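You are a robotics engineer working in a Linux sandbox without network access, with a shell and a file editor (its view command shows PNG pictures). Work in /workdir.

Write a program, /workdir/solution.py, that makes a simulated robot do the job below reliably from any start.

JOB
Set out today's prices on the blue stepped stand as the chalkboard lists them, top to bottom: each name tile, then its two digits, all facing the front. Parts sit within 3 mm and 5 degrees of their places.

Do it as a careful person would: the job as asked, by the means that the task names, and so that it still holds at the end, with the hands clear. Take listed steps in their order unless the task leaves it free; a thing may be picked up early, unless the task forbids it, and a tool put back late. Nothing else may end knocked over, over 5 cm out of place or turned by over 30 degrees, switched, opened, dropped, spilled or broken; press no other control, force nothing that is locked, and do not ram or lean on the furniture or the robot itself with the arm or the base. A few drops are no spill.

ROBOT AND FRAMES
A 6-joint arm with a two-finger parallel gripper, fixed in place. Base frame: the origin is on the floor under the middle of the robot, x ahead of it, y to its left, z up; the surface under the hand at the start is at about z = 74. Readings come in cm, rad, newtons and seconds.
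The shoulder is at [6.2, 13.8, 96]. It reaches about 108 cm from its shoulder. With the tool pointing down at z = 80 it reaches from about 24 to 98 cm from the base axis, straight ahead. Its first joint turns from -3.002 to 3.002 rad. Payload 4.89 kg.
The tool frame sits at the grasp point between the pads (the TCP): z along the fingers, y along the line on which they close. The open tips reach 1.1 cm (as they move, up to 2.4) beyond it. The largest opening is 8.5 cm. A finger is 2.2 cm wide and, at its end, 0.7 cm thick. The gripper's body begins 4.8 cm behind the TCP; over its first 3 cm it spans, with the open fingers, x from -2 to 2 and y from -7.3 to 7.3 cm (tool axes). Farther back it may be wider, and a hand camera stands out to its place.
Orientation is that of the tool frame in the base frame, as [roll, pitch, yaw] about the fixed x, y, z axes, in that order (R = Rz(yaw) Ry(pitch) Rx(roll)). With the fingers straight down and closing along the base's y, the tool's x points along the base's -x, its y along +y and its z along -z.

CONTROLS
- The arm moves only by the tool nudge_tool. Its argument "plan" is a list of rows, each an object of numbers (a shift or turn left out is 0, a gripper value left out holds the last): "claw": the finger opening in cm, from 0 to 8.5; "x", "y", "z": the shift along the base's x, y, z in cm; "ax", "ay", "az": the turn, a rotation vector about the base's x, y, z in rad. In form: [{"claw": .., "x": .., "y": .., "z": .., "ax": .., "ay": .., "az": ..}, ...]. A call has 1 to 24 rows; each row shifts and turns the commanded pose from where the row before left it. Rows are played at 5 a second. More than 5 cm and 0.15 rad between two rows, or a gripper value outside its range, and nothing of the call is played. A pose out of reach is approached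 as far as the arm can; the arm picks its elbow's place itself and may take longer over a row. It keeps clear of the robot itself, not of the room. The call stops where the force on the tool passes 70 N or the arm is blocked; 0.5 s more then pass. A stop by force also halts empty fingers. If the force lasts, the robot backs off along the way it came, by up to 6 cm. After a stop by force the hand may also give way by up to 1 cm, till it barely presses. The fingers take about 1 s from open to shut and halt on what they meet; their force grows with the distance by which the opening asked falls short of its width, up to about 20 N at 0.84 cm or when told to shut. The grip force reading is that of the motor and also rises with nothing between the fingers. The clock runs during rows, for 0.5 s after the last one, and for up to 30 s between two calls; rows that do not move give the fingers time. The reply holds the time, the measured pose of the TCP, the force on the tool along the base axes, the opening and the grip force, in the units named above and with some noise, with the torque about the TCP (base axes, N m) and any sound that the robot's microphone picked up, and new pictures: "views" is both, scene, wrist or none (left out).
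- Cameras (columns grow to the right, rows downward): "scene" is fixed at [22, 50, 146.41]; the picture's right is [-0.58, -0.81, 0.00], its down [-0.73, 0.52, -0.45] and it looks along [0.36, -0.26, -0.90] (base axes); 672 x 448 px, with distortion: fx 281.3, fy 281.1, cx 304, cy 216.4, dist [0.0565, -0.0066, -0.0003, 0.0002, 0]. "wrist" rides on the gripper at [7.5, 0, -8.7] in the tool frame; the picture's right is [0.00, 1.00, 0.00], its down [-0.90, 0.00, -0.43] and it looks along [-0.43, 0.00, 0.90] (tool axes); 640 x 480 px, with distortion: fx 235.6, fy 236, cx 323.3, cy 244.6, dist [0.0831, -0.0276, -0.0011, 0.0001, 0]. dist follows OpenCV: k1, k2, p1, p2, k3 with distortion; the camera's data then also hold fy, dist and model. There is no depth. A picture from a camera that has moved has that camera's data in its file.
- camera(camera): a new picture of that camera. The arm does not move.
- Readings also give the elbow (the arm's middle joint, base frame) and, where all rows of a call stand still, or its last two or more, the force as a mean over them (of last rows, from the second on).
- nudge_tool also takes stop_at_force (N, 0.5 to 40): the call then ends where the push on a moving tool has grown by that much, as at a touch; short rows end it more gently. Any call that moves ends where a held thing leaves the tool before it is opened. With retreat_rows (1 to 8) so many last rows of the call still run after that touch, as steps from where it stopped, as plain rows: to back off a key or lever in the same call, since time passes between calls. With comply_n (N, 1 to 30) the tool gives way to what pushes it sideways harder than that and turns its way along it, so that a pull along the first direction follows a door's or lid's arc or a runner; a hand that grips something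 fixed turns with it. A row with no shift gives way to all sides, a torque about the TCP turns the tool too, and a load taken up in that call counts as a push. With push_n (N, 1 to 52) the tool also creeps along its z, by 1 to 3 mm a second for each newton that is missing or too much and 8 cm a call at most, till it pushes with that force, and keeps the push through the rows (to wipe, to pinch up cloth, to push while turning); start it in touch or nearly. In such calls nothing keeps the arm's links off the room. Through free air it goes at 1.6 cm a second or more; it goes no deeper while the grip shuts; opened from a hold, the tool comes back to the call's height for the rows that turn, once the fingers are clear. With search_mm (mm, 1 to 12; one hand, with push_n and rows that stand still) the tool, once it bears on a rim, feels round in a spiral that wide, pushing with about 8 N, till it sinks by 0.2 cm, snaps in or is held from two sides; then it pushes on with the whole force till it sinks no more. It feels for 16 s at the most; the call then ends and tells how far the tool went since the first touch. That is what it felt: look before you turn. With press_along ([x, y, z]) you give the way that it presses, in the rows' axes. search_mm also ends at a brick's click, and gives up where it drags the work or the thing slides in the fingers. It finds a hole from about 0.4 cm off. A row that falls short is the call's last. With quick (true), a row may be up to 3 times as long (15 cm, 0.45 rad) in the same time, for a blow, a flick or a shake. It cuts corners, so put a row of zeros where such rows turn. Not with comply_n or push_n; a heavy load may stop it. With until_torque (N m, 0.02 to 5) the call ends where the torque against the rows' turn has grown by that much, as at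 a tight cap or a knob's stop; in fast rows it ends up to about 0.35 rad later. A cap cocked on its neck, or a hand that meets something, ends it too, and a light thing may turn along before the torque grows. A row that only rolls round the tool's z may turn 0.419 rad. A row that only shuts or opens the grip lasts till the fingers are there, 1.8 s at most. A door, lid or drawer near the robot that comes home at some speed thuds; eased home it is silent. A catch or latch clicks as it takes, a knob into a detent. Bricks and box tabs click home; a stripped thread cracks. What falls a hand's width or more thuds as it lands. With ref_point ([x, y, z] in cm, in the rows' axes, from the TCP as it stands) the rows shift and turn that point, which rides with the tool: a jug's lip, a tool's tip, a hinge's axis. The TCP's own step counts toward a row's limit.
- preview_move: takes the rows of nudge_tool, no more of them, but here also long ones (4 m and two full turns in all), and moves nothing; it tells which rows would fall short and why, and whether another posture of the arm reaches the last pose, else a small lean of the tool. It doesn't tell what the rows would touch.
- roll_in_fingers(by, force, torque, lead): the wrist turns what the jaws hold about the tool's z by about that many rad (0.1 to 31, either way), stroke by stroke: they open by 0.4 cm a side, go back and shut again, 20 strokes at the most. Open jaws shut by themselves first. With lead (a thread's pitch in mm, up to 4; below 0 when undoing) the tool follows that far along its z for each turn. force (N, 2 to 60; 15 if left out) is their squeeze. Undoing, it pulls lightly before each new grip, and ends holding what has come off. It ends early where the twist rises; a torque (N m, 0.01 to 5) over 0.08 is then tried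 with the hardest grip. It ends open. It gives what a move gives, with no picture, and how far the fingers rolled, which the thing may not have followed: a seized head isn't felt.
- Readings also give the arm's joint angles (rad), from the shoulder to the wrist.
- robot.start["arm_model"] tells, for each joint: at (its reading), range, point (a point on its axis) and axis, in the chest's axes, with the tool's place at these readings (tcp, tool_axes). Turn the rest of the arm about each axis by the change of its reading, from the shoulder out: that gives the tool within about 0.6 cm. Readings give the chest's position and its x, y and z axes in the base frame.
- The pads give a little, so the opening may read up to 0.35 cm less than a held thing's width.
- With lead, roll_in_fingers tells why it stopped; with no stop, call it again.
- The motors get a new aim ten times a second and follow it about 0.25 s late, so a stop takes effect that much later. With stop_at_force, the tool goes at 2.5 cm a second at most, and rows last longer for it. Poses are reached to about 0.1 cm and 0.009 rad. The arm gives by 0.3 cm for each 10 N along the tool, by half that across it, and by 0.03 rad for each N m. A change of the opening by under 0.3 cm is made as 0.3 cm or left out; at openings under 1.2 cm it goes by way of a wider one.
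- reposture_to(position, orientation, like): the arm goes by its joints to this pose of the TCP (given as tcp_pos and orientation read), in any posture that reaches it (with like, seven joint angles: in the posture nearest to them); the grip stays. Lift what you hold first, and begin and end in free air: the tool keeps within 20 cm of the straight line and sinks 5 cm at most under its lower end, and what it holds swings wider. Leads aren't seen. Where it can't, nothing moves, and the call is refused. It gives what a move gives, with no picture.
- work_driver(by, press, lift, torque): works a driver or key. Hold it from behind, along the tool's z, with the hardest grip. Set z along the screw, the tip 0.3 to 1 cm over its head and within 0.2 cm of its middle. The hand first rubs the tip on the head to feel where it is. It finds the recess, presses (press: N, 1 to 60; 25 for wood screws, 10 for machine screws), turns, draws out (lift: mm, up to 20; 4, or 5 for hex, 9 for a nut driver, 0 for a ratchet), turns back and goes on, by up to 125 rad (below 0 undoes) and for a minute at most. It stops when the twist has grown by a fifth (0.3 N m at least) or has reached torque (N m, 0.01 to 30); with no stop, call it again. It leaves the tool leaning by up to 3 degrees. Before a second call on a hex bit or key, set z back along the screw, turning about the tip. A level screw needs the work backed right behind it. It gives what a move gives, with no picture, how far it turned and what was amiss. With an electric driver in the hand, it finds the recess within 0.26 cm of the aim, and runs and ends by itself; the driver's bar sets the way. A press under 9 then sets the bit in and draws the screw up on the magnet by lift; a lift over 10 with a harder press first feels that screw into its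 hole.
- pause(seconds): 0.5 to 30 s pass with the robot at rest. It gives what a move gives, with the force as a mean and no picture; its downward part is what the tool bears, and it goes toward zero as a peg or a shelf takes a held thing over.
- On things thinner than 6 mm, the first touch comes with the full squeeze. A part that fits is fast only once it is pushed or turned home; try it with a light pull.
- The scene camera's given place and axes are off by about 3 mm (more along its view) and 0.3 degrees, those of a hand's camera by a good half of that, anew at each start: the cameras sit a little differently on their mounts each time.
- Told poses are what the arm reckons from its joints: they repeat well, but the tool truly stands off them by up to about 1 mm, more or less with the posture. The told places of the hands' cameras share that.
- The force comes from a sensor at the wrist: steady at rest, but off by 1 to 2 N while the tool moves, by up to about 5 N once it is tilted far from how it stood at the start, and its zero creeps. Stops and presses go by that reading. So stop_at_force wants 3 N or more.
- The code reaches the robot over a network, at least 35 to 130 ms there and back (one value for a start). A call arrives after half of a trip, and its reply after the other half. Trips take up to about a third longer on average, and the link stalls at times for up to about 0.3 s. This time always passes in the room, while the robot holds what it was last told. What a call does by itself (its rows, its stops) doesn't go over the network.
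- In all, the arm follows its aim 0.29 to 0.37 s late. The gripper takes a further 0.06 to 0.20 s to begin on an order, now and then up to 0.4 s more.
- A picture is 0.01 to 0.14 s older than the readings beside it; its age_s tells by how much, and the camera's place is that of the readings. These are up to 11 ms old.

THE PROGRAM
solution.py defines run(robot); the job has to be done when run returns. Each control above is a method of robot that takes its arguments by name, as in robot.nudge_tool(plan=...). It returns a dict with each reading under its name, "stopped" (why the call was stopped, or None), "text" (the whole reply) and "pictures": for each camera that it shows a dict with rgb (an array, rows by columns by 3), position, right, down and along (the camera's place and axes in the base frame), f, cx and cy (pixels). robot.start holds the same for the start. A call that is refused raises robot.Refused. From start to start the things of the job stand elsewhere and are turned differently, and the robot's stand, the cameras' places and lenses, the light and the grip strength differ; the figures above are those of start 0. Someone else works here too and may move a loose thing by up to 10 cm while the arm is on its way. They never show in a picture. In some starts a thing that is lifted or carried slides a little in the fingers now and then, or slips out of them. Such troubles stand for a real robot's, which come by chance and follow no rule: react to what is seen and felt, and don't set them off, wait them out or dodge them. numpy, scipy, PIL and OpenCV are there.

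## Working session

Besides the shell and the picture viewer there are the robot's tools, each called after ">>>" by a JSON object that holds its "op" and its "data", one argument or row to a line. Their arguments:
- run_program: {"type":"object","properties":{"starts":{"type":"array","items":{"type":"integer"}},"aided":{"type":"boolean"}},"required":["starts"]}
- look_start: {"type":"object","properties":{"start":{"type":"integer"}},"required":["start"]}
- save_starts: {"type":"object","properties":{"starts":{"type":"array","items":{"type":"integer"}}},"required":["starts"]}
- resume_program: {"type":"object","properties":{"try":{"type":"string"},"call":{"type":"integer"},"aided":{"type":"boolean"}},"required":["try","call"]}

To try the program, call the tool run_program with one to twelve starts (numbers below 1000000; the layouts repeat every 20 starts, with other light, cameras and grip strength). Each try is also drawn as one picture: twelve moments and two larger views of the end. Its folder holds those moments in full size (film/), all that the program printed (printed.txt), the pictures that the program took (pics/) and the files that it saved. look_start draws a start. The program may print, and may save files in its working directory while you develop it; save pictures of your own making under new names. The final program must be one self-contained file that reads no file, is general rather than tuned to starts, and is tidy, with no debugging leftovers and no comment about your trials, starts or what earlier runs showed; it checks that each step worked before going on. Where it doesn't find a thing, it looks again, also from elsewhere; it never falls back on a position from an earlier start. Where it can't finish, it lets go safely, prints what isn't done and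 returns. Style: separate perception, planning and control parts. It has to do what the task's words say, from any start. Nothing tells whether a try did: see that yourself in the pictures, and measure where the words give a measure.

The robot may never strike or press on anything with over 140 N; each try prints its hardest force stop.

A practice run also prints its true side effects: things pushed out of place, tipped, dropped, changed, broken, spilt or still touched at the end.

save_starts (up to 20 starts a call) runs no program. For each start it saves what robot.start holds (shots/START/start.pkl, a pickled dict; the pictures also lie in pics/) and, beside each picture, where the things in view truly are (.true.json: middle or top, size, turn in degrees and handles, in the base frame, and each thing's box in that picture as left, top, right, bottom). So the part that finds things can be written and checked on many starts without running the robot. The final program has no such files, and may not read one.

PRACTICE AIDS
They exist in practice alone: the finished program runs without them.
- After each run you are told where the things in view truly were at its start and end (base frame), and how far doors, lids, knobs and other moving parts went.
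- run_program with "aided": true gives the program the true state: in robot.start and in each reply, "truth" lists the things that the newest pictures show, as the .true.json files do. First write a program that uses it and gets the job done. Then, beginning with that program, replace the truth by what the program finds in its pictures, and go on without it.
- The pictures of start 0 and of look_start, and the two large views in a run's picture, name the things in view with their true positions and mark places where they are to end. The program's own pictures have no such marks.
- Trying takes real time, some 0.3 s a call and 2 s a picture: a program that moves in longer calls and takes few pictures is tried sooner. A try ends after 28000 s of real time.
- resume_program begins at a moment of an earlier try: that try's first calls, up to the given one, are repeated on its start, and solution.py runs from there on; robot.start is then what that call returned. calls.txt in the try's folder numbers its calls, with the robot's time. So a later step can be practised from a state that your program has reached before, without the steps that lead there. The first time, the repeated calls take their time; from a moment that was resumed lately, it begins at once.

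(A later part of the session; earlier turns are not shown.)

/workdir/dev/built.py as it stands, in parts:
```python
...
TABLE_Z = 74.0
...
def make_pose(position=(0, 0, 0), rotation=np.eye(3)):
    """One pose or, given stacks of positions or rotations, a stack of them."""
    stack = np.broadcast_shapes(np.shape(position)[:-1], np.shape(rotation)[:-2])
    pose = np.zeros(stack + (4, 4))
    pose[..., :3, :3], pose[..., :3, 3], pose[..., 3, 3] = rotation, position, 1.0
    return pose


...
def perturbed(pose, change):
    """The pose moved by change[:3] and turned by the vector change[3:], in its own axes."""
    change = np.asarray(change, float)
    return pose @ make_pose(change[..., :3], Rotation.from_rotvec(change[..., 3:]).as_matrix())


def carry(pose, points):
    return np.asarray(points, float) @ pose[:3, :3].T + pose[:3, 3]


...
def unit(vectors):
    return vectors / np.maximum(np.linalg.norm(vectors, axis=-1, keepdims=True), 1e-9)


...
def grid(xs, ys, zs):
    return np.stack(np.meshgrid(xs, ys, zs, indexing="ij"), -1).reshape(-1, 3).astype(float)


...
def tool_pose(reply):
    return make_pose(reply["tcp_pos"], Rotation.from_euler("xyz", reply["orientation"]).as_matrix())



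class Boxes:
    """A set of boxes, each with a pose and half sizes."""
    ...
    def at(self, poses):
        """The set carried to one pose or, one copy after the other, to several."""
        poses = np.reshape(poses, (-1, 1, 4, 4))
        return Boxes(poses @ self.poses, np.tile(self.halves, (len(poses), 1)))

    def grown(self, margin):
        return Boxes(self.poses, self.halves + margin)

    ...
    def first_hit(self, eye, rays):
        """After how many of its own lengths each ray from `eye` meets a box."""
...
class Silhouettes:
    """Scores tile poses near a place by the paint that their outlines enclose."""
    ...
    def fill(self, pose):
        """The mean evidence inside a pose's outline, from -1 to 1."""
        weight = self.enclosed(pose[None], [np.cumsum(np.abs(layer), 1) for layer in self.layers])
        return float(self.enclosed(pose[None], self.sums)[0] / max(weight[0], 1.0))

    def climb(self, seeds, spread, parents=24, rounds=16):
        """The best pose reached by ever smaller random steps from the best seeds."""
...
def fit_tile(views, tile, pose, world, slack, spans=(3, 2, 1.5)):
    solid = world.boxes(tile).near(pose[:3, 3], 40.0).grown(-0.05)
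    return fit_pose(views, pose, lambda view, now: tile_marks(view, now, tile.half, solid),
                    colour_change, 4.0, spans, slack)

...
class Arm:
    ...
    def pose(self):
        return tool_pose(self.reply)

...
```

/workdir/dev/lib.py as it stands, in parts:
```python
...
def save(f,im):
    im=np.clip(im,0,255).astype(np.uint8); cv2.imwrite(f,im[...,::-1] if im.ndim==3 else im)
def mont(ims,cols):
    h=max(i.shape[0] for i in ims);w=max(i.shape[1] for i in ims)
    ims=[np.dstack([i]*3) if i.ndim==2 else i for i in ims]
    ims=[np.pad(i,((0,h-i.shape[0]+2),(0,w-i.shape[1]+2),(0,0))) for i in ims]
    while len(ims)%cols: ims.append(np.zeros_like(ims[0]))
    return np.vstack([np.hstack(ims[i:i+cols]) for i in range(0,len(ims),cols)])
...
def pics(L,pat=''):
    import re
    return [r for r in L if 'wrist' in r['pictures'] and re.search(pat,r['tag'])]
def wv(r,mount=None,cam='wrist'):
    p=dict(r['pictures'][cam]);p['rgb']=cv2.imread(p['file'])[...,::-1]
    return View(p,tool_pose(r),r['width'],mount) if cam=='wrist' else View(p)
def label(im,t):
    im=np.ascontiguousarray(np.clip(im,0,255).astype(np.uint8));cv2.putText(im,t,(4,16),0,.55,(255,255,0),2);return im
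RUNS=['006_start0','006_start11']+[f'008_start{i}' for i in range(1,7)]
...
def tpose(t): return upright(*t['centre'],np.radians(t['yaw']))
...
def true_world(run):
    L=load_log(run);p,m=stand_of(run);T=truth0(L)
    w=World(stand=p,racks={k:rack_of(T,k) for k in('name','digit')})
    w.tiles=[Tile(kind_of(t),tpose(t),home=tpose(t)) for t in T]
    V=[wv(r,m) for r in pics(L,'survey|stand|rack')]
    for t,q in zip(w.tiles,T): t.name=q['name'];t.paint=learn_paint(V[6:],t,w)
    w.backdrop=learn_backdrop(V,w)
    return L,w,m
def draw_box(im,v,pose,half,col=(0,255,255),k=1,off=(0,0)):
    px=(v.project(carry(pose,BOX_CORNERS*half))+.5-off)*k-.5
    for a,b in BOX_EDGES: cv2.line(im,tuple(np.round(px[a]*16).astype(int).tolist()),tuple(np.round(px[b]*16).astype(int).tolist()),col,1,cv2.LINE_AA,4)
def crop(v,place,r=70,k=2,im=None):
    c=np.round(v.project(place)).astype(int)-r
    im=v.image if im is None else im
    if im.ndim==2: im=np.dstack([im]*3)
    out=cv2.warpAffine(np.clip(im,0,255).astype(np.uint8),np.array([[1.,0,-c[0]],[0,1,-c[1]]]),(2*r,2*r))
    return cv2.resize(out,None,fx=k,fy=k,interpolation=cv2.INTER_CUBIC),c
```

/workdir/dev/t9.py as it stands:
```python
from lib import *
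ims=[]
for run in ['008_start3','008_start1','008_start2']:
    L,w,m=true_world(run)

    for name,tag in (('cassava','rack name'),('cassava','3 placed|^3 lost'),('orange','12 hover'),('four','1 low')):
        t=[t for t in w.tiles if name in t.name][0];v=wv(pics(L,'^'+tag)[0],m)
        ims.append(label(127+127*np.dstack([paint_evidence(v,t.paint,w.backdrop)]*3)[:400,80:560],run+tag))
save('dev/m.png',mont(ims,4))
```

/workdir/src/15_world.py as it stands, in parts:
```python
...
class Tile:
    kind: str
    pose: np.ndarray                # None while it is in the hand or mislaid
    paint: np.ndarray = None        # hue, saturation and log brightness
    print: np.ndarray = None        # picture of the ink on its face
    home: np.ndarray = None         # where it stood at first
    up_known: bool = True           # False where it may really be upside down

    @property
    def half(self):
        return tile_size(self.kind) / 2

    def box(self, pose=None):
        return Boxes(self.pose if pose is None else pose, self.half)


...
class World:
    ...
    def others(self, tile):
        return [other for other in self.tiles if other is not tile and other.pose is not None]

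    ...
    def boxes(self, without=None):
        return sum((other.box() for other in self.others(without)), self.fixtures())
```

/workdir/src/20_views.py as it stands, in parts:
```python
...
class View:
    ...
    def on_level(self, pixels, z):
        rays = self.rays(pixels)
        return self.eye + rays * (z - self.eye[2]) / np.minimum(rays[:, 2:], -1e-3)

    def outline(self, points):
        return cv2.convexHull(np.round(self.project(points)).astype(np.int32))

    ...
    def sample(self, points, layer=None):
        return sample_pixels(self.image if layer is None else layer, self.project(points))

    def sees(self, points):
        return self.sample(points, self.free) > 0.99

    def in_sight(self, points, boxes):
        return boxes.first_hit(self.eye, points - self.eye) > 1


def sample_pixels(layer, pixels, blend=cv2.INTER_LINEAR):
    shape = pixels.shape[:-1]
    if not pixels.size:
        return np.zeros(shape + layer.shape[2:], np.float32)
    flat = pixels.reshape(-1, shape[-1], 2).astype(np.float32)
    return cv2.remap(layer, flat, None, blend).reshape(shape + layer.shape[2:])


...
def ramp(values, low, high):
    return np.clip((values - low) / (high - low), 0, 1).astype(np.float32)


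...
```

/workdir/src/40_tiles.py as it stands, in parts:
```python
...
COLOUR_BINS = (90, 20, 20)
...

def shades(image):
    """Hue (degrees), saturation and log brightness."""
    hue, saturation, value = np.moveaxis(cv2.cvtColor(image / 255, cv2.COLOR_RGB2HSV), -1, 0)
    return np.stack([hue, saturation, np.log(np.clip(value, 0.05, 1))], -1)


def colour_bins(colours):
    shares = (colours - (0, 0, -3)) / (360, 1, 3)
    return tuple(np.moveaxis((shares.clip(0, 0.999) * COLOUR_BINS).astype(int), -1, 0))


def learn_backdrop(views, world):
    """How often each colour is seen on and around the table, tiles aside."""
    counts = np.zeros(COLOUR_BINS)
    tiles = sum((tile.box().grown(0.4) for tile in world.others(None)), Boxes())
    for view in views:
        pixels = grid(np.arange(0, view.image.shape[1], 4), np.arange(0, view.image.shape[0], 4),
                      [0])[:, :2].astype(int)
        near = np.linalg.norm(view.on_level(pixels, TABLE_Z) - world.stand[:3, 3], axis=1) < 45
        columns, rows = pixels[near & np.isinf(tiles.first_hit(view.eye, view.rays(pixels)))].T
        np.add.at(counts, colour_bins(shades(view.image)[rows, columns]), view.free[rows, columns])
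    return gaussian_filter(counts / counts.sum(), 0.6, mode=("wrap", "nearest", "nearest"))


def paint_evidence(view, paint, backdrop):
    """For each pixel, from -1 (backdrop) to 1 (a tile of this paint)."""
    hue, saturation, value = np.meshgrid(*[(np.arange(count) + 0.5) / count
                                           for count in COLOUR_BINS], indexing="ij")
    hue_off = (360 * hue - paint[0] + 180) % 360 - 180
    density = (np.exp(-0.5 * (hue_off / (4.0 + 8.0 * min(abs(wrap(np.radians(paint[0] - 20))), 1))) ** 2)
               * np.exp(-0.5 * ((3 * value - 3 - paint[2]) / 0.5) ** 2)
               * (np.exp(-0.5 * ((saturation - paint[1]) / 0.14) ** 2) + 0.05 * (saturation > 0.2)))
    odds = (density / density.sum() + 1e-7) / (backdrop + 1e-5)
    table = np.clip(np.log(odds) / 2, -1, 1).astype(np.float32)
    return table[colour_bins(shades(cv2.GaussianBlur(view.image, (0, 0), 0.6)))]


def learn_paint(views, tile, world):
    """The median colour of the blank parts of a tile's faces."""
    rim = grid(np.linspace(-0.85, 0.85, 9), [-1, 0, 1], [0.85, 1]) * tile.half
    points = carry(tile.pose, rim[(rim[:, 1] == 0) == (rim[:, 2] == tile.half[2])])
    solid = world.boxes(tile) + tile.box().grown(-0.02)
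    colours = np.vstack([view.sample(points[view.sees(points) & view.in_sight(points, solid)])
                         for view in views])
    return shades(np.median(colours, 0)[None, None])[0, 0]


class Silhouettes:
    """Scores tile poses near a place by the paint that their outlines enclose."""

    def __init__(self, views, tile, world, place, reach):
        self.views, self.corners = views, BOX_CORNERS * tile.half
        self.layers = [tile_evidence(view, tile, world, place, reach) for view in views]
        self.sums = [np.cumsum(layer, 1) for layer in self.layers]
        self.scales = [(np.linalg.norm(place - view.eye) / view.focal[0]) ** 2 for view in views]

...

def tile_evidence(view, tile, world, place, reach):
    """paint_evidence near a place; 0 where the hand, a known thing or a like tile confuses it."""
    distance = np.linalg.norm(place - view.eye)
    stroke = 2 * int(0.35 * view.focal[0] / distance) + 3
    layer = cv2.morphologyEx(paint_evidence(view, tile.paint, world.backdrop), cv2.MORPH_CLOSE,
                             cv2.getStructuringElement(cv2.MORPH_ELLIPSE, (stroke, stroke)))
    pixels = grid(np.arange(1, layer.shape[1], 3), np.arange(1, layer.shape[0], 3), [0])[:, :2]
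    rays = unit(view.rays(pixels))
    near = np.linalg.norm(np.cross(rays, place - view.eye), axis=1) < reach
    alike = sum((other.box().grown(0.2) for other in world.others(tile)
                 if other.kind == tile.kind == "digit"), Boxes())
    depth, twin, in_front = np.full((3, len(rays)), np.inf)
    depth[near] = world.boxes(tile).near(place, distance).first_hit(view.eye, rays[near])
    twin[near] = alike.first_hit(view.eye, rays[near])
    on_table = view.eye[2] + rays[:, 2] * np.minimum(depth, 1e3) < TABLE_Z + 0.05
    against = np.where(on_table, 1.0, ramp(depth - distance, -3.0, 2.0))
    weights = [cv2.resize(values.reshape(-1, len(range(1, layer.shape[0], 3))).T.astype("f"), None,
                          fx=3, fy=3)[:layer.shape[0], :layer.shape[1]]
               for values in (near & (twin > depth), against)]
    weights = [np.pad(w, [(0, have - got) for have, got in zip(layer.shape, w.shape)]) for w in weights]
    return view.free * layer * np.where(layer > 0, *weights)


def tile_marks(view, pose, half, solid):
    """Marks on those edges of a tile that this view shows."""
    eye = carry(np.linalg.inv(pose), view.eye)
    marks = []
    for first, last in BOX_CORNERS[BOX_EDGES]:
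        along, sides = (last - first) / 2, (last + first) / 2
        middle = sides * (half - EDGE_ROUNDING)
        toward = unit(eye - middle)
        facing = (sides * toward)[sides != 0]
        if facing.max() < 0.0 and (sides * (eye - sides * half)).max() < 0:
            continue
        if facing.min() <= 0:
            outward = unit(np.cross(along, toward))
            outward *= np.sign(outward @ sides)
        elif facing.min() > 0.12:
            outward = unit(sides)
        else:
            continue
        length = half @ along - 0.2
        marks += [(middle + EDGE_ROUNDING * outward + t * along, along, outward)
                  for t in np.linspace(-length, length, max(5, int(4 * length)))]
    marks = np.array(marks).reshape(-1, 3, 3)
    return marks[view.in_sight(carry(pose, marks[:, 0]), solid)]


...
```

View /workdir/dev/m.png

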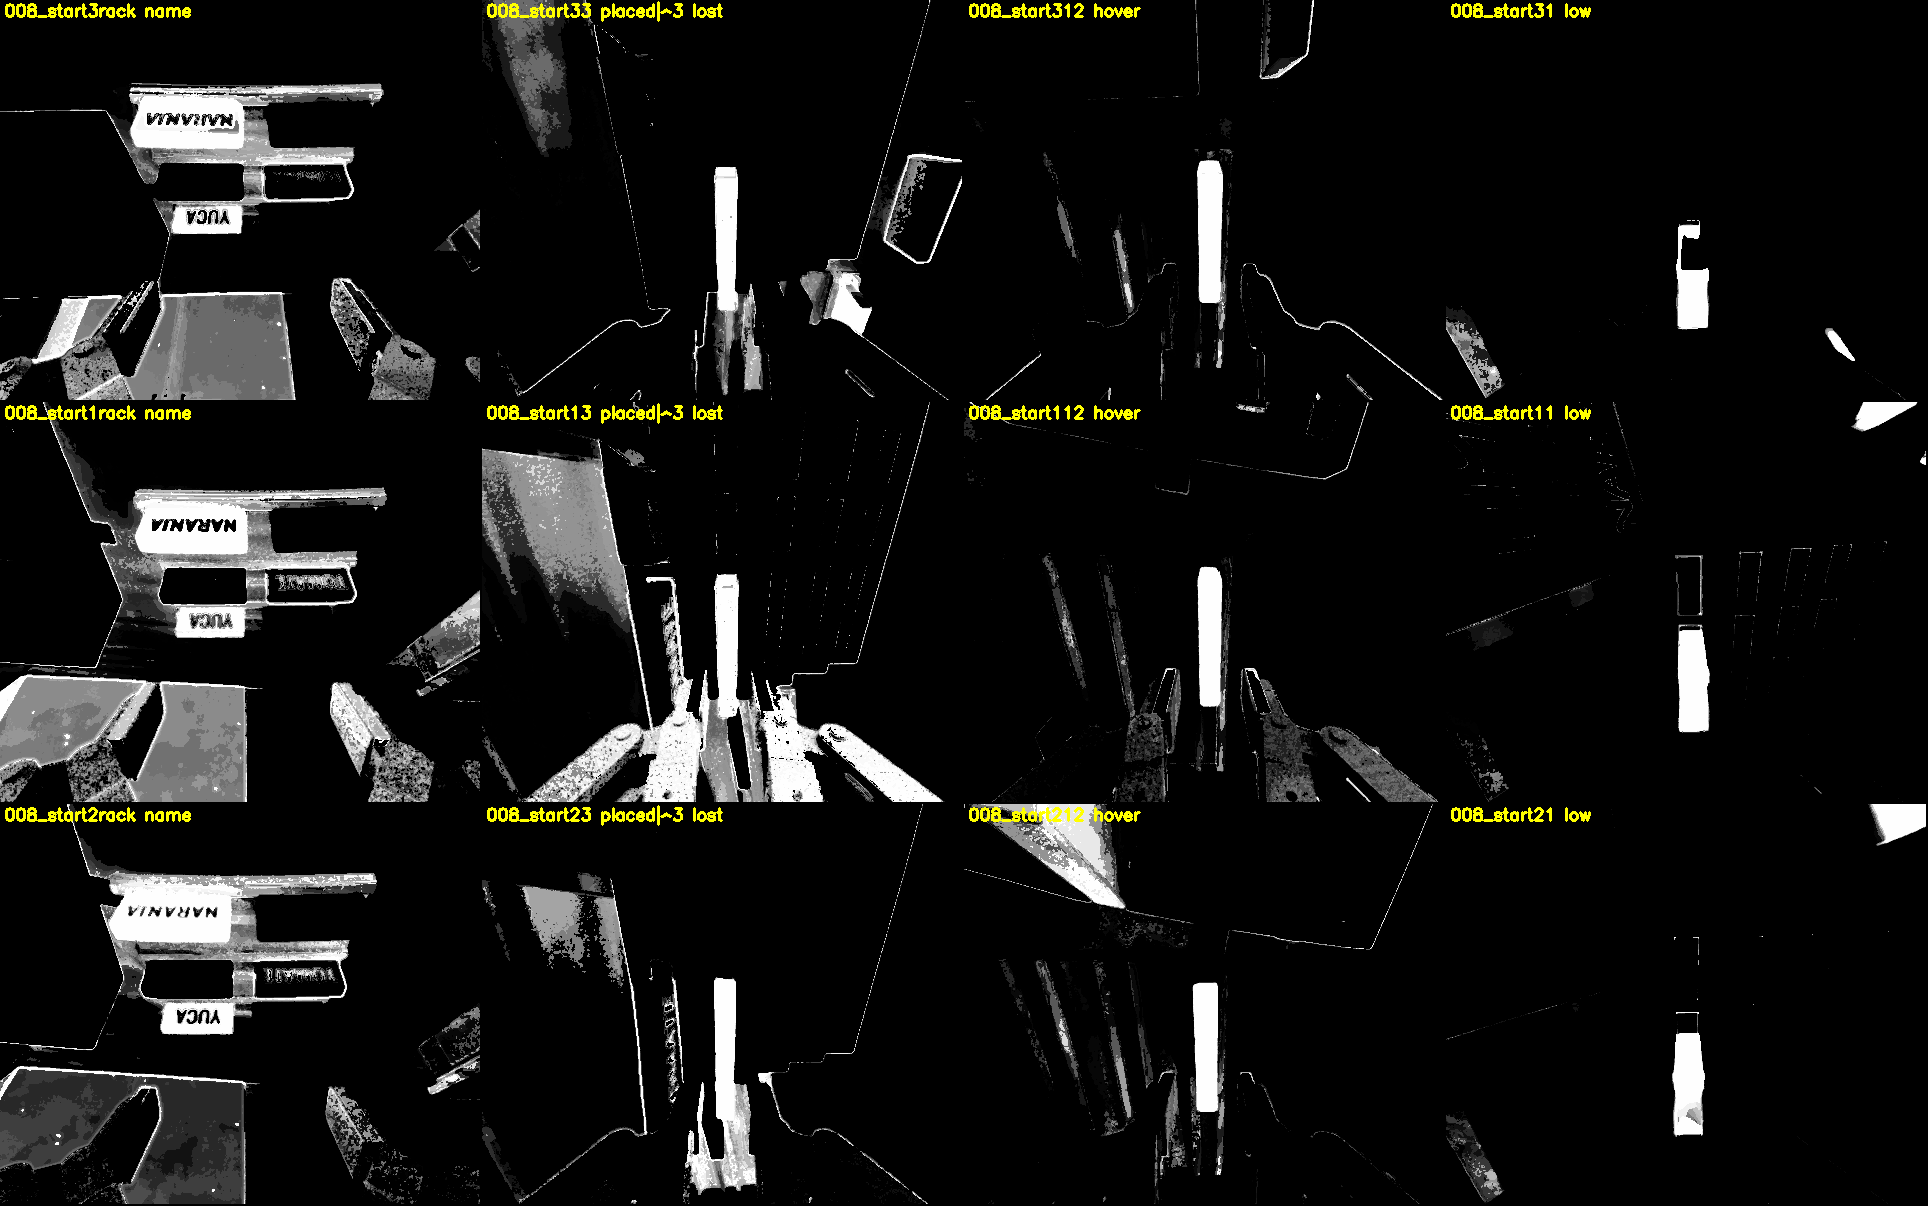

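```bash
cd /workdir && python3 - <<'E'
s=open('src/40_tiles.py').read()
a=s.index('def shades(');b=s.index('class Silhouettes')
s=s[:a]+'''def colour_bins(colours):
    """The bins of hue, saturation and log brightness that a table of colours falls in."""
    hsv = cv2.cvtColor(np.clip(colours, 0, 255).astype(np.float32) / 255, cv2.COLOR_RGB2HSV)
    hsv[..., 0] /= 360
    hsv[..., 2] = 1 + np.log(hsv[..., 2].clip(0.05)) / 3
    return tuple(np.moveaxis((hsv.clip(0, 0.999) * COLOUR_BINS).astype(int), -1, 0))


def colour_shares(colours):
    counts = np.zeros(COLOUR_BINS)
    np.add.at(counts, colour_bins(colours[None]), 1 / len(colours))
    return gaussian_filter(counts, 0.6, mode=("wrap", "nearest", "nearest"))


def backdrop_colours(views, world):
    """How often each colour is seen on and around the table, tiles aside."""
    tiles = sum((tile.box().grown(0.4) for tile in world.others(None)), Boxes())
    colours = []
    for view in views:
        pixels = view.pixel_grid(4).reshape(-1, 2)
        near = np.linalg.norm(view.on_level(pixels, TABLE_Z) - world.stand[:3, 3], axis=1) < 45
        pixels = pixels[near & np.isinf(tiles.first_hit(view.eye, view.rays(pixels)))]
        colours.append(sample_pixels(view.image, pixels[sample_pixels(view.free, pixels) > 0.99]))
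    return colour_shares(np.vstack(colours))


def paint_colours(views, tile, world):
    """How often each colour is to be expected on a tile, in any shade and glare."""
    blank = grid(np.linspace(-0.85, 0.85, 9), [-1, 0, 1], [0.85, 1])
    points = carry(tile.pose, blank[(blank[:, 1] == 0) == (blank[:, 2] == 1)] * tile.half)
    solid = world.boxes(tile) + tile.box().grown(-0.02)
    seen = np.vstack([view.sample(points[view.sees(points) & view.in_sight(points, solid)])
                      for view in views])
    random, count = np.random.default_rng(0), 60000
    light = (seen[random.integers(len(seen), size=count)] / 255) ** 2.2
    light *= np.exp(random.normal(0.1, 0.7, (count, 1)) + random.normal(0, 0.08, (count, 3)))
    light += light.max(1, keepdims=True) * np.exp(random.normal(-4.0, 1.6, (count, 1))).clip(0, 0.6)
    return colour_shares(255 * light ** (1 / 2.2) + random.normal(0, 2, (count, 3)))


def paint_evidence(view, tile, world):
    """For each pixel, from -1 (something else) to 1 (this tile's paint)."""
    rivals = [other.paint for other in world.tiles
              if other is not tile and "name" in (tile.kind, other.kind)]
    odds = tile.paint / (world.backdrop + 0.7 * np.max(rivals, 0) + 4e-6)
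    table = np.clip(np.log(odds + 1e-3) / 1.5, -1, 1).astype(np.float32)
    return table[colour_bins(cv2.GaussianBlur(view.image, (0, 0), 0.6))]


'''+s[b:]
a=s.index('def tile_evidence');b=s.index('def tile_marks')
s=s[:a]+'''def tile_evidence(view, tile, world, place, reach):
    """paint_evidence near a place; 0 where the hand, a known thing or a like tile confuses it."""
    distance = np.linalg.norm(place - view.eye)
    stroke = 2 * int(0.35 * view.focal[0] / distance) + 3
    layer = cv2.morphologyEx(paint_evidence(view, tile, world), cv2.MORPH_CLOSE,
                             cv2.getStructuringElement(cv2.MORPH_ELLIPSE, (stroke, stroke)))
    pixels = view.pixel_grid(2)
    rays = unit(view.rays(pixels))
    near = np.linalg.norm(np.cross(rays, place - view.eye), axis=1) < reach
    alike = sum((other.box().grown(0.15) for other in world.others(tile)
                 if other.kind == tile.kind == "digit"), Boxes())
    depth, twin = np.full((2, len(rays)), 1e3)
    depth[near] = world.boxes(tile).first_hit(view.eye, rays[near]).clip(0, 1e3)
    twin[near] = alike.first_hit(view.eye, rays[near])
    on_table = view.eye[2] + rays[:, 2] * depth < TABLE_Z + 0.05
    weights = [cv2.resize(values.reshape(pixels.shape[:2]).astype(np.float32), layer.shape[::-1])
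               for values in (twin > depth, np.maximum(on_table, ramp(depth - distance, -3, 2)))]
    return view.free * layer * np.where(layer > 0, *weights)


'''+s[b:]
open('src/40_tiles.py','w').write(s)
s=open('src/20_views.py').read()
s=s.replace('''    def outline(self''','''    def pixel_grid(self, step):
        rows, columns = (np.arange((step - 1) / 2, size, step) for size in self.free.shape)
        return np.stack(np.meshgrid(columns, rows), -1)

    def outline(self''')
s=s.replace('''    flat = pixels.reshape(-1, shape[-1], 2).astype(np.float32)
    return cv2.remap(layer, flat, None, blend).reshape(shape + layer.shape[2:])''','''    count = pixels.size // 2
    table = np.resize(pixels.astype(np.float32), (count // 256 + 1, 256, 2))
    values = cv2.remap(layer, table, None, blend).reshape((-1,) + layer.shape[2:])
    return values[:count].reshape(shape + layer.shape[2:])''')
s=s.replace('''    if not pixels.size:
        return np.zeros(shape + layer.shape[2:], np.float32)
''','')
open('src/20_views.py','w').write(s)
s=open('src/15_world.py').read()
s=s.replace("# hue, saturation and log brightness","# how common each colour is on it")
open('src/15_world.py','w').write(s)
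s=open('dev/lib.py').read()
s=s.replace("learn_paint(","paint_colours(").replace("learn_backdrop","backdrop_colours")
open('dev/lib.py','w').write(s)
E
sed -i 's/paint_evidence(v,t.paint,w.backdrop)/paint_evidence(v,t,w)/; s/\[:400,80:560\]/[60:380,120:520]/' dev/t9.py; python3 dev/t9.py
```

```text
(no output)
```

View /workdir/dev/m.png

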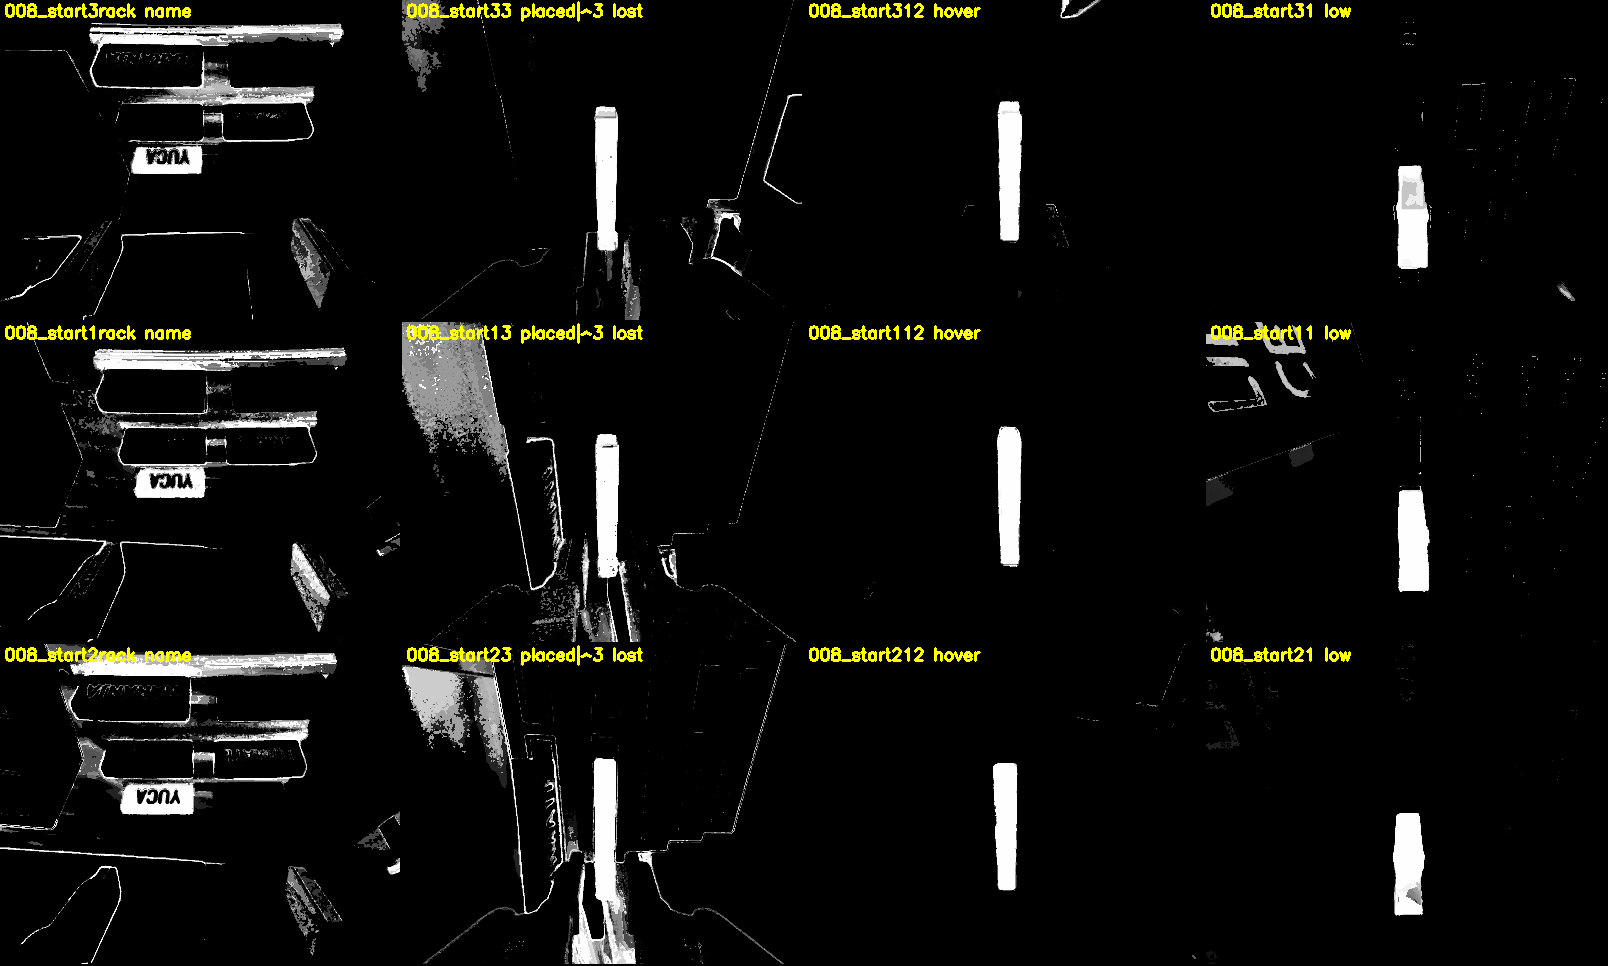

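```bash
cd /workdir && cat >> dev/lib.py <<'E'
NAMES=['tomato','eight','five','cassava','four','two','lime','seven','zero','onion','five','eight','orange','three','five']
def sync(w,r,last={}):
    """bring the model's upright tiles to the truth of this reply"""
    T=[t for t in r['truth'] if 'tile' in t['name'] and 'rack' not in t['name']]
    free=[]
    for q in T:
        same=[t for t in w.tiles if t.name==q['name'] and t.pose is not None and np.linalg.norm(t.pose[:3,3]-q['centre'])<.6]
        if not same: free.append(q)
    return free
E
cat > dev/t10.py <<'E'
from lib import *
import re
E={'hover':[],'low':[]};ims=[];tt=0
for run in RUNS:
    L,w,m=true_world(run);cur=None
    for r in pics(L,r'^\d+ (hover|low|placed|lost)'):
        n,tag=r['tag'].split();n=int(n);v=wv(r,m);tool=tool_pose(r)
        Q=[q for q in r['truth'] if NAMES[n] in q['name']]
        if not Q: continue
        q=min(Q,key=lambda q:np.linalg.norm(q['centre']-carry(tool,(0,0,3.2 if tag=='low' else 8))))
        if tag=='hover': cur=min([t for t in w.tiles if t.pose is not None and t.name==q['name']],key=lambda t:np.linalg.norm(t.pose[:3,3]-q['centre']))
        if tag=='lost': cur.pose=None;continue
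        if tag=='placed': cur.pose=tpose(q) if q['tilt']<3 else None;continue
        t0=time.time()
        if tag=='hover':
            p0=perturbed(tpose(q),np.random.randn(6)*(.4,.4,0,0,0,.03));S=Silhouettes([v],cur,w,p0[:3,3],9)
            p=S.climb(p0[None],np.array([.6,.6,0,0,0,.05]),rounds=8)
            f=fit_tile([v],cur,p,w,(.3,.3,0,0,0,.03))
        else:
            side=np.sign(tool[:3,0]@w.stand[:3,0]);G=make_pose((0,0,3.2),np.diag([side,-side,-1.]))
            p0=tool@np.linalg.inv(G);S=Silhouettes([v],cur,w,p0[:3,3],9)
            seeds=perturbed(p0,np.r_[np.zeros((1,6)),np.random.randn(600,6)*(1,0,1,0,.5,0)])
            p=S.climb(seeds,np.array([.5,0,.5,0,.12,0]),rounds=12)
            f=fit_tile([v],cur,p,w,(.3,.05,.3,.005,.05,.005))
        tt+=time.time()-t0
        d=np.linalg.inv(tpose(q))@f.pose;d0=np.linalg.inv(tpose(q))@p
        e=np.r_[d[:3,3]*10,np.degrees(Rotation.from_matrix(d[:3,:3]).as_rotvec()),d0[:3,3]*10,np.degrees(Rotation.from_matrix(d0[:3,:3]).as_rotvec())[1],f.share,S.fill(f.pose),cur.kind=='name']
        bad=np.abs(e[:3]).max()>1.5 or np.abs(e[3:6]).max()>2 or f.share<.7
        if q['tilt']<2: E[tag].append(e)
        if bad:
            print(run,r['tag'],q['tilt'],e.round(1))
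            im,c=crop(v,carry(tool,(0,0,2.5 if tag=='low' else 7)),110,2);draw_box(im,v,p,cur.half,(255,0,255),2,c);draw_box(im,v,f.pose,cur.half,(0,255,255),2,c);ims.append(label(im[:,130:-130],run[-2:]+r['tag']))
for k,e in E.items():
    e=np.array(e)
    for nm in(0,1): print(k,nm,(e[:,-1]==nm).sum(),'\n  med',np.median(e[e[:,-1]==nm],0).round(2),'\n  sd ',e[e[:,-1]==nm].std(0).round(2))
print(tt)
save('dev/m.png',mont(ims[:20],10))
E
python3 dev/t10.py | tail -60
```

```text
008_start5 2 hover 0 [ 0.5  1.1  0.   0.   0.  -5.2  0.1  0.   0.   0.   0.4  0.9  0. ]
008_start5 2 low 0 [  7.9  -0.3  29.8  -0.5 -14.    0.    6.4  -0.3  28.6 -13.5   0.4   0.9   0. ]
008_start5 3 hover 0 [ 0.2 -0.9  0.   0.   0.   0.3  1.1 -1.7  0.   0.   0.7  0.9  1. ]
008_start5 3 low 1 [-0.1 -0.6 -2.6 -0.2  0.6 -0.   0.5 -0.5 -1.6  0.3  0.6  1.   1. ]
008_start5 4 low 1 [ 3.1  0.1  1.9 -0.2  1.   0.4  1.9  0.2  0.4  0.2  0.6  0.9  0. ]
008_start5 5 hover 0 [ 0.3 -0.7  0.   0.   0.  -0.3  0.2 -0.7  0.   0.   0.6  1.   0. ]
008_start5 5 low 1 [  7.7   0.4  29.5  -0.  -15.7  -0.2   7.7   0.4  29.3 -14.4   0.5   0.8   0. ]
008_start5 6 hover 0 [ 0.1 -0.5  0.   0.   0.  -0.1  1.4 -0.3  0.   0.   0.6  1.   1. ]
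008_start5 6 low 1 [ 1.9 -0.6 -1.4 -0.   4.3 -0.3  2.5 -0.3 -0.2  3.5  0.5  1.   1. ]
008_start5 7 hover 0 [ 0.2 -0.8  0.   0.   0.  -0.3 -0.  -1.   0.   0.   0.7  1.   0. ]
008_start5 7 low 0 [ 4.1  0.3  3.4 -0.1 -0.2 -0.1  4.3  0.4  4.8  1.4  0.7  0.9  0. ]
008_start5 8 hover 0 [-0.  -0.3  0.   0.   0.   0.8  1.5 -0.1  0.   0.   0.7  1.   0. ]
008_start5 8 low 0 [  7.9   0.2  28.9  -0.1 -13.6  -0.3   6.7   0.2  28.4 -12.8   0.5   0.8   0. ]
008_start5 9 hover 0 [-0.5 -1.   0.   0.   0.   0.1 -0.4 -0.9  0.   0.   0.7  1.   1. ]
008_start5 9 low 0 [-0.2 -0.5 -1.   0.3  0.6 -0.5  0.8 -0.6 -1.   1.3  0.6  1.   1. ]
008_start5 10 hover 0 [ 0.9 -0.5  0.   0.   0.   0.5  1.  -0.6  0.   0.   0.7  1.   0. ]
008_start5 10 low 0 [-4.8 -0.1 -6.5 -0.3 96.7  0.4 -5.5 -0.1 -7.2 96.4  0.5  0.9  0. ]
008_start5 11 low 1 [  7.    0.3  29.3  -0.  -15.6   0.1   6.4   0.2  28.4 -14.6   0.6   0.8   0. ]
008_start5 12 hover 0 [-0.2 -0.9  0.   0.   0.   0.6  2.  -0.4  0.   0.   0.6  1.   1. ]
008_start5 12 low 0 [  3.6  -0.3 -13.3  -0.2 -51.1   0.4   2.9  -0.3 -13.  -50.6   0.3   0.9   1. ]
008_start5 13 hover 0 [-0.1 -0.1  0.   0.   0.  -2.7 -0.6 -0.6  0.   0.   0.5  1.   0. ]
008_start5 13 low 0 [1.2 0.  1.4 0.2 1.7 0.1 2.7 0.1 2.9 2.7 0.6 1.  0. ]
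008_start5 14 low 0 [  6.8  -0.3  29.2  -0.1 -15.8  -0.2   6.9  -0.4  29.2 -14.8   0.5   0.9   0. ]
008_start6 0 hover 0 [ 0.7  0.1  0.   0.   0.  -0.4  0.3 -0.1  0.   0.   0.7  0.9  1. ]
008_start6 0 low 1 [ 0.6 -0.5 -4.  -0.1 13.   0.2  1.5 -0.6 -1.6 13.6  0.5  1.   1. ]
008_start6 1 hover 0 [ 0.3 -0.1  0.   0.   0.  -0.1  0.2  0.2  0.   0.   0.7  1.   0. ]
008_start6 2 hover 0 [ 0.6 -0.3  0.   0.   0.  -1.   0.3 -0.2  0.   0.   0.7  1.   0. ]
008_start6 2 low 1 [-0.2 -0.4 -9.4  0.4  3.4  0.2  0.   0.1 -8.3  5.   0.7  0.9  0. ]
008_start6 3 hover 0 [-0.  -0.6  0.   0.   0.  -0.1 -0.3 -0.7  0.   0.   0.7  1.   1. ]
008_start6 3 low 50 [ 5.1 -0.3  4.3 -0.2 61.   0.2  5.2 -0.5  4.8 60.5  0.6  0.8  1. ]
008_start6 4 hover 0 [ 0.6 -0.9  0.   0.   0.  -0.4 -0.4 -0.9  0.   0.   0.7  1.   0. ]
008_start6 4 low 1 [ 1.9 -0.3  1.4  0.2  1.3 -0.   3.6 -0.2  2.6  1.8  0.7  1.   0. ]
008_start6 5 low 0 [ 1.7 -0.1 -4.5 -0.1  2.7  0.2  1.4 -0.  -4.9  3.7  0.7  0.9  0. ]
008_start6 6 low 1 [ 1.3  0.3 -3.3  0.2 12.4  0.2  2.4  0.4 -1.5 13.1  0.4  1.   1. ]
008_start6 7 hover 0 [ 0.5 -1.   0.   0.   0.  -0.5  0.1 -0.9  0.   0.   0.7  1.   0. ]
008_start6 7 low 0 [ 1.2 -0.2  0.5 -0.4 -2.  -0.6  1.4 -0.2  1.7 -2.5  0.7  1.   0. ]
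008_start6 8 hover 0 [ 0.7 -0.8  0.   0.   0.   0.2  1.1 -0.8  0.   0.   0.6  1.   0. ]
008_start6 8 low 1 [ 0.2  0.3 -8.1  0.   4.4 -0.4  0.4  0.6 -7.4  4.3  0.6  1.   0. ]
008_start6 9 hover 0 [ 0.4  0.5  0.   0.   0.   0.1 -0.2  0.   0.   0.   0.6  1.   1. ]
008_start6 9 low 59 [ -3.1  -0.2 -18.    0.9  31.3  -0.9  -2.8  -0.2 -17.7  31.1   0.3   1.    1. ]
008_start6 10 low 0 [ 3.1 -0.   2.2 -0.1  0.  -0.7  3.3  0.   1.9  2.2  0.6  0.9  0. ]
008_start6 11 hover 0 [ 0.5 -0.7  0.   0.   0.   0.1  0.1 -0.7  0.   0.   0.7  1.   0. ]
008_start6 11 low 0 [ 1.6 -0.  -1.7 -0.2 -0.9 -0.   1.8 -0.  -2.4  1.9  0.7  0.9  0. ]
008_start6 12 hover 0 [-0.3  0.1  0.   0.   0.  -0.   1.   0.3  0.   0.   0.6  1.   1. ]
008_start6 13 low 0 [ 2.3 -0.2  1.2  0.1 -2.4 -0.1  3.2 -0.3  3.2 -0.3  0.5  0.9  0. ]
008_start6 14 hover 0 [ 0.4 -0.4  0.   0.   0.  -0.  -0.2 -0.3  0.   0.   0.7  1.   0. ]
008_start6 14 low 0 [ 4.4  0.6  4.7 -0.1  6.   0.1  5.9  0.5  6.2  6.1  0.7  1.   0. ]
hover 0 78 
  med [ 0.06 -0.33  0.    0.    0.    0.13  0.17 -0.31  0.    0.    0.64  1.    0.  ] 
  sd  [0.62 0.45 0.   0.   0.   1.17 0.87 0.51 0.   0.   0.06 0.02 0.  ]
hover 1 40 
  med [-0.24 -0.25  0.    0.    0.   -0.12  0.28 -0.31  0.    0.    0.6   0.97  1.  ] 
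  sd  [2.04 1.13 0.   0.   0.   1.3  2.43 1.04 0.   0.   0.07 0.04 0.  ]
low 0 52 
  med [ 0.17 -0.04 -0.37 -0.   -0.63 -0.04  1.34  0.08  0.8  -0.86  0.62  0.98  0.  ] 
  sd  [ 3.21  0.31  9.61  0.21 23.98  0.27  3.17  0.3   9.45 24.12  0.1   0.05  0.  ]
low 1 25 
  med [-0.08 -0.23 -1.09 -0.    0.6  -0.15  0.85 -0.16 -0.99  1.29  0.5   0.95  1.  ] 
  sd  [ 1.34  0.35  4.3   0.28 13.93  0.26  1.45  0.34  4.39 13.87  0.08  0.09  0.  ]
27.110156297683716
```

```bash
cd /workdir && sed -i "s/^for run in RUNS:/for run in sys.argv[1:]:/; s/            print(run,r\['tag'\],q\['tilt'\],e.round(1))/            pass/; s/or f.share<.7/or f.share<.5/; s/110,2);draw_box(im,v,p,cur.half,(255,0,255),2,c);draw_box(im,v,f.pose,cur.half,(0,255,255),2,c);ims.append(label(im\[:,130:-130\]/110,3);raw=im.copy();draw_box(im,v,tpose(q),cur.half,(255,0,255),3,c);draw_box(im,v,f.pose,cur.half,(0,255,255),3,c);ims.append(label(np.hstack([raw[:,260:-260],im[:,260:-260]])/; s/mont(ims\[:20\],10)/mont(ims[:12],6)/" dev/t10.py && python3 dev/t10.py 006_start0 006_start11 008_start1 008_start3
```

```text
hover 0 40 
  med [ 0.03 -0.19  0.    0.    0.    0.34  0.54 -0.25  0.    0.    0.6   1.    0.  ] 
  sd  [0.69 0.44 0.   0.   0.   1.15 0.92 0.5  0.   0.   0.06 0.03 0.  ]
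hover 1 20 
  med [-0.35 -0.24  0.    0.    0.   -0.24  0.43 -0.33  0.    0.    0.58  0.97  1.  ] 
  sd  [2.55 1.26 0.   0.   0.   1.51 2.73 1.21 0.   0.   0.06 0.03 0.  ]
low 0 18 
  med [-0.88 -0.02 -1.87  0.02 -1.8  -0.06  0.12  0.17 -0.96 -3.91  0.61  0.99  0.  ] 
  sd  [ 2.18  0.24  2.97  0.19 11.32  0.33  1.96  0.28  3.08 11.13  0.12  0.02  0.  ]
low 1 9 
  med [ 0.03 -0.16 -1.09  0.03  0.61 -0.34  0.68 -0.13 -0.89  0.03  0.45  0.95  1.  ] 
  sd  [ 1.66  0.33  5.82  0.2  13.13  0.22  1.4   0.26  5.99 13.06  0.07  0.03  0.  ]
11.856379985809326
```

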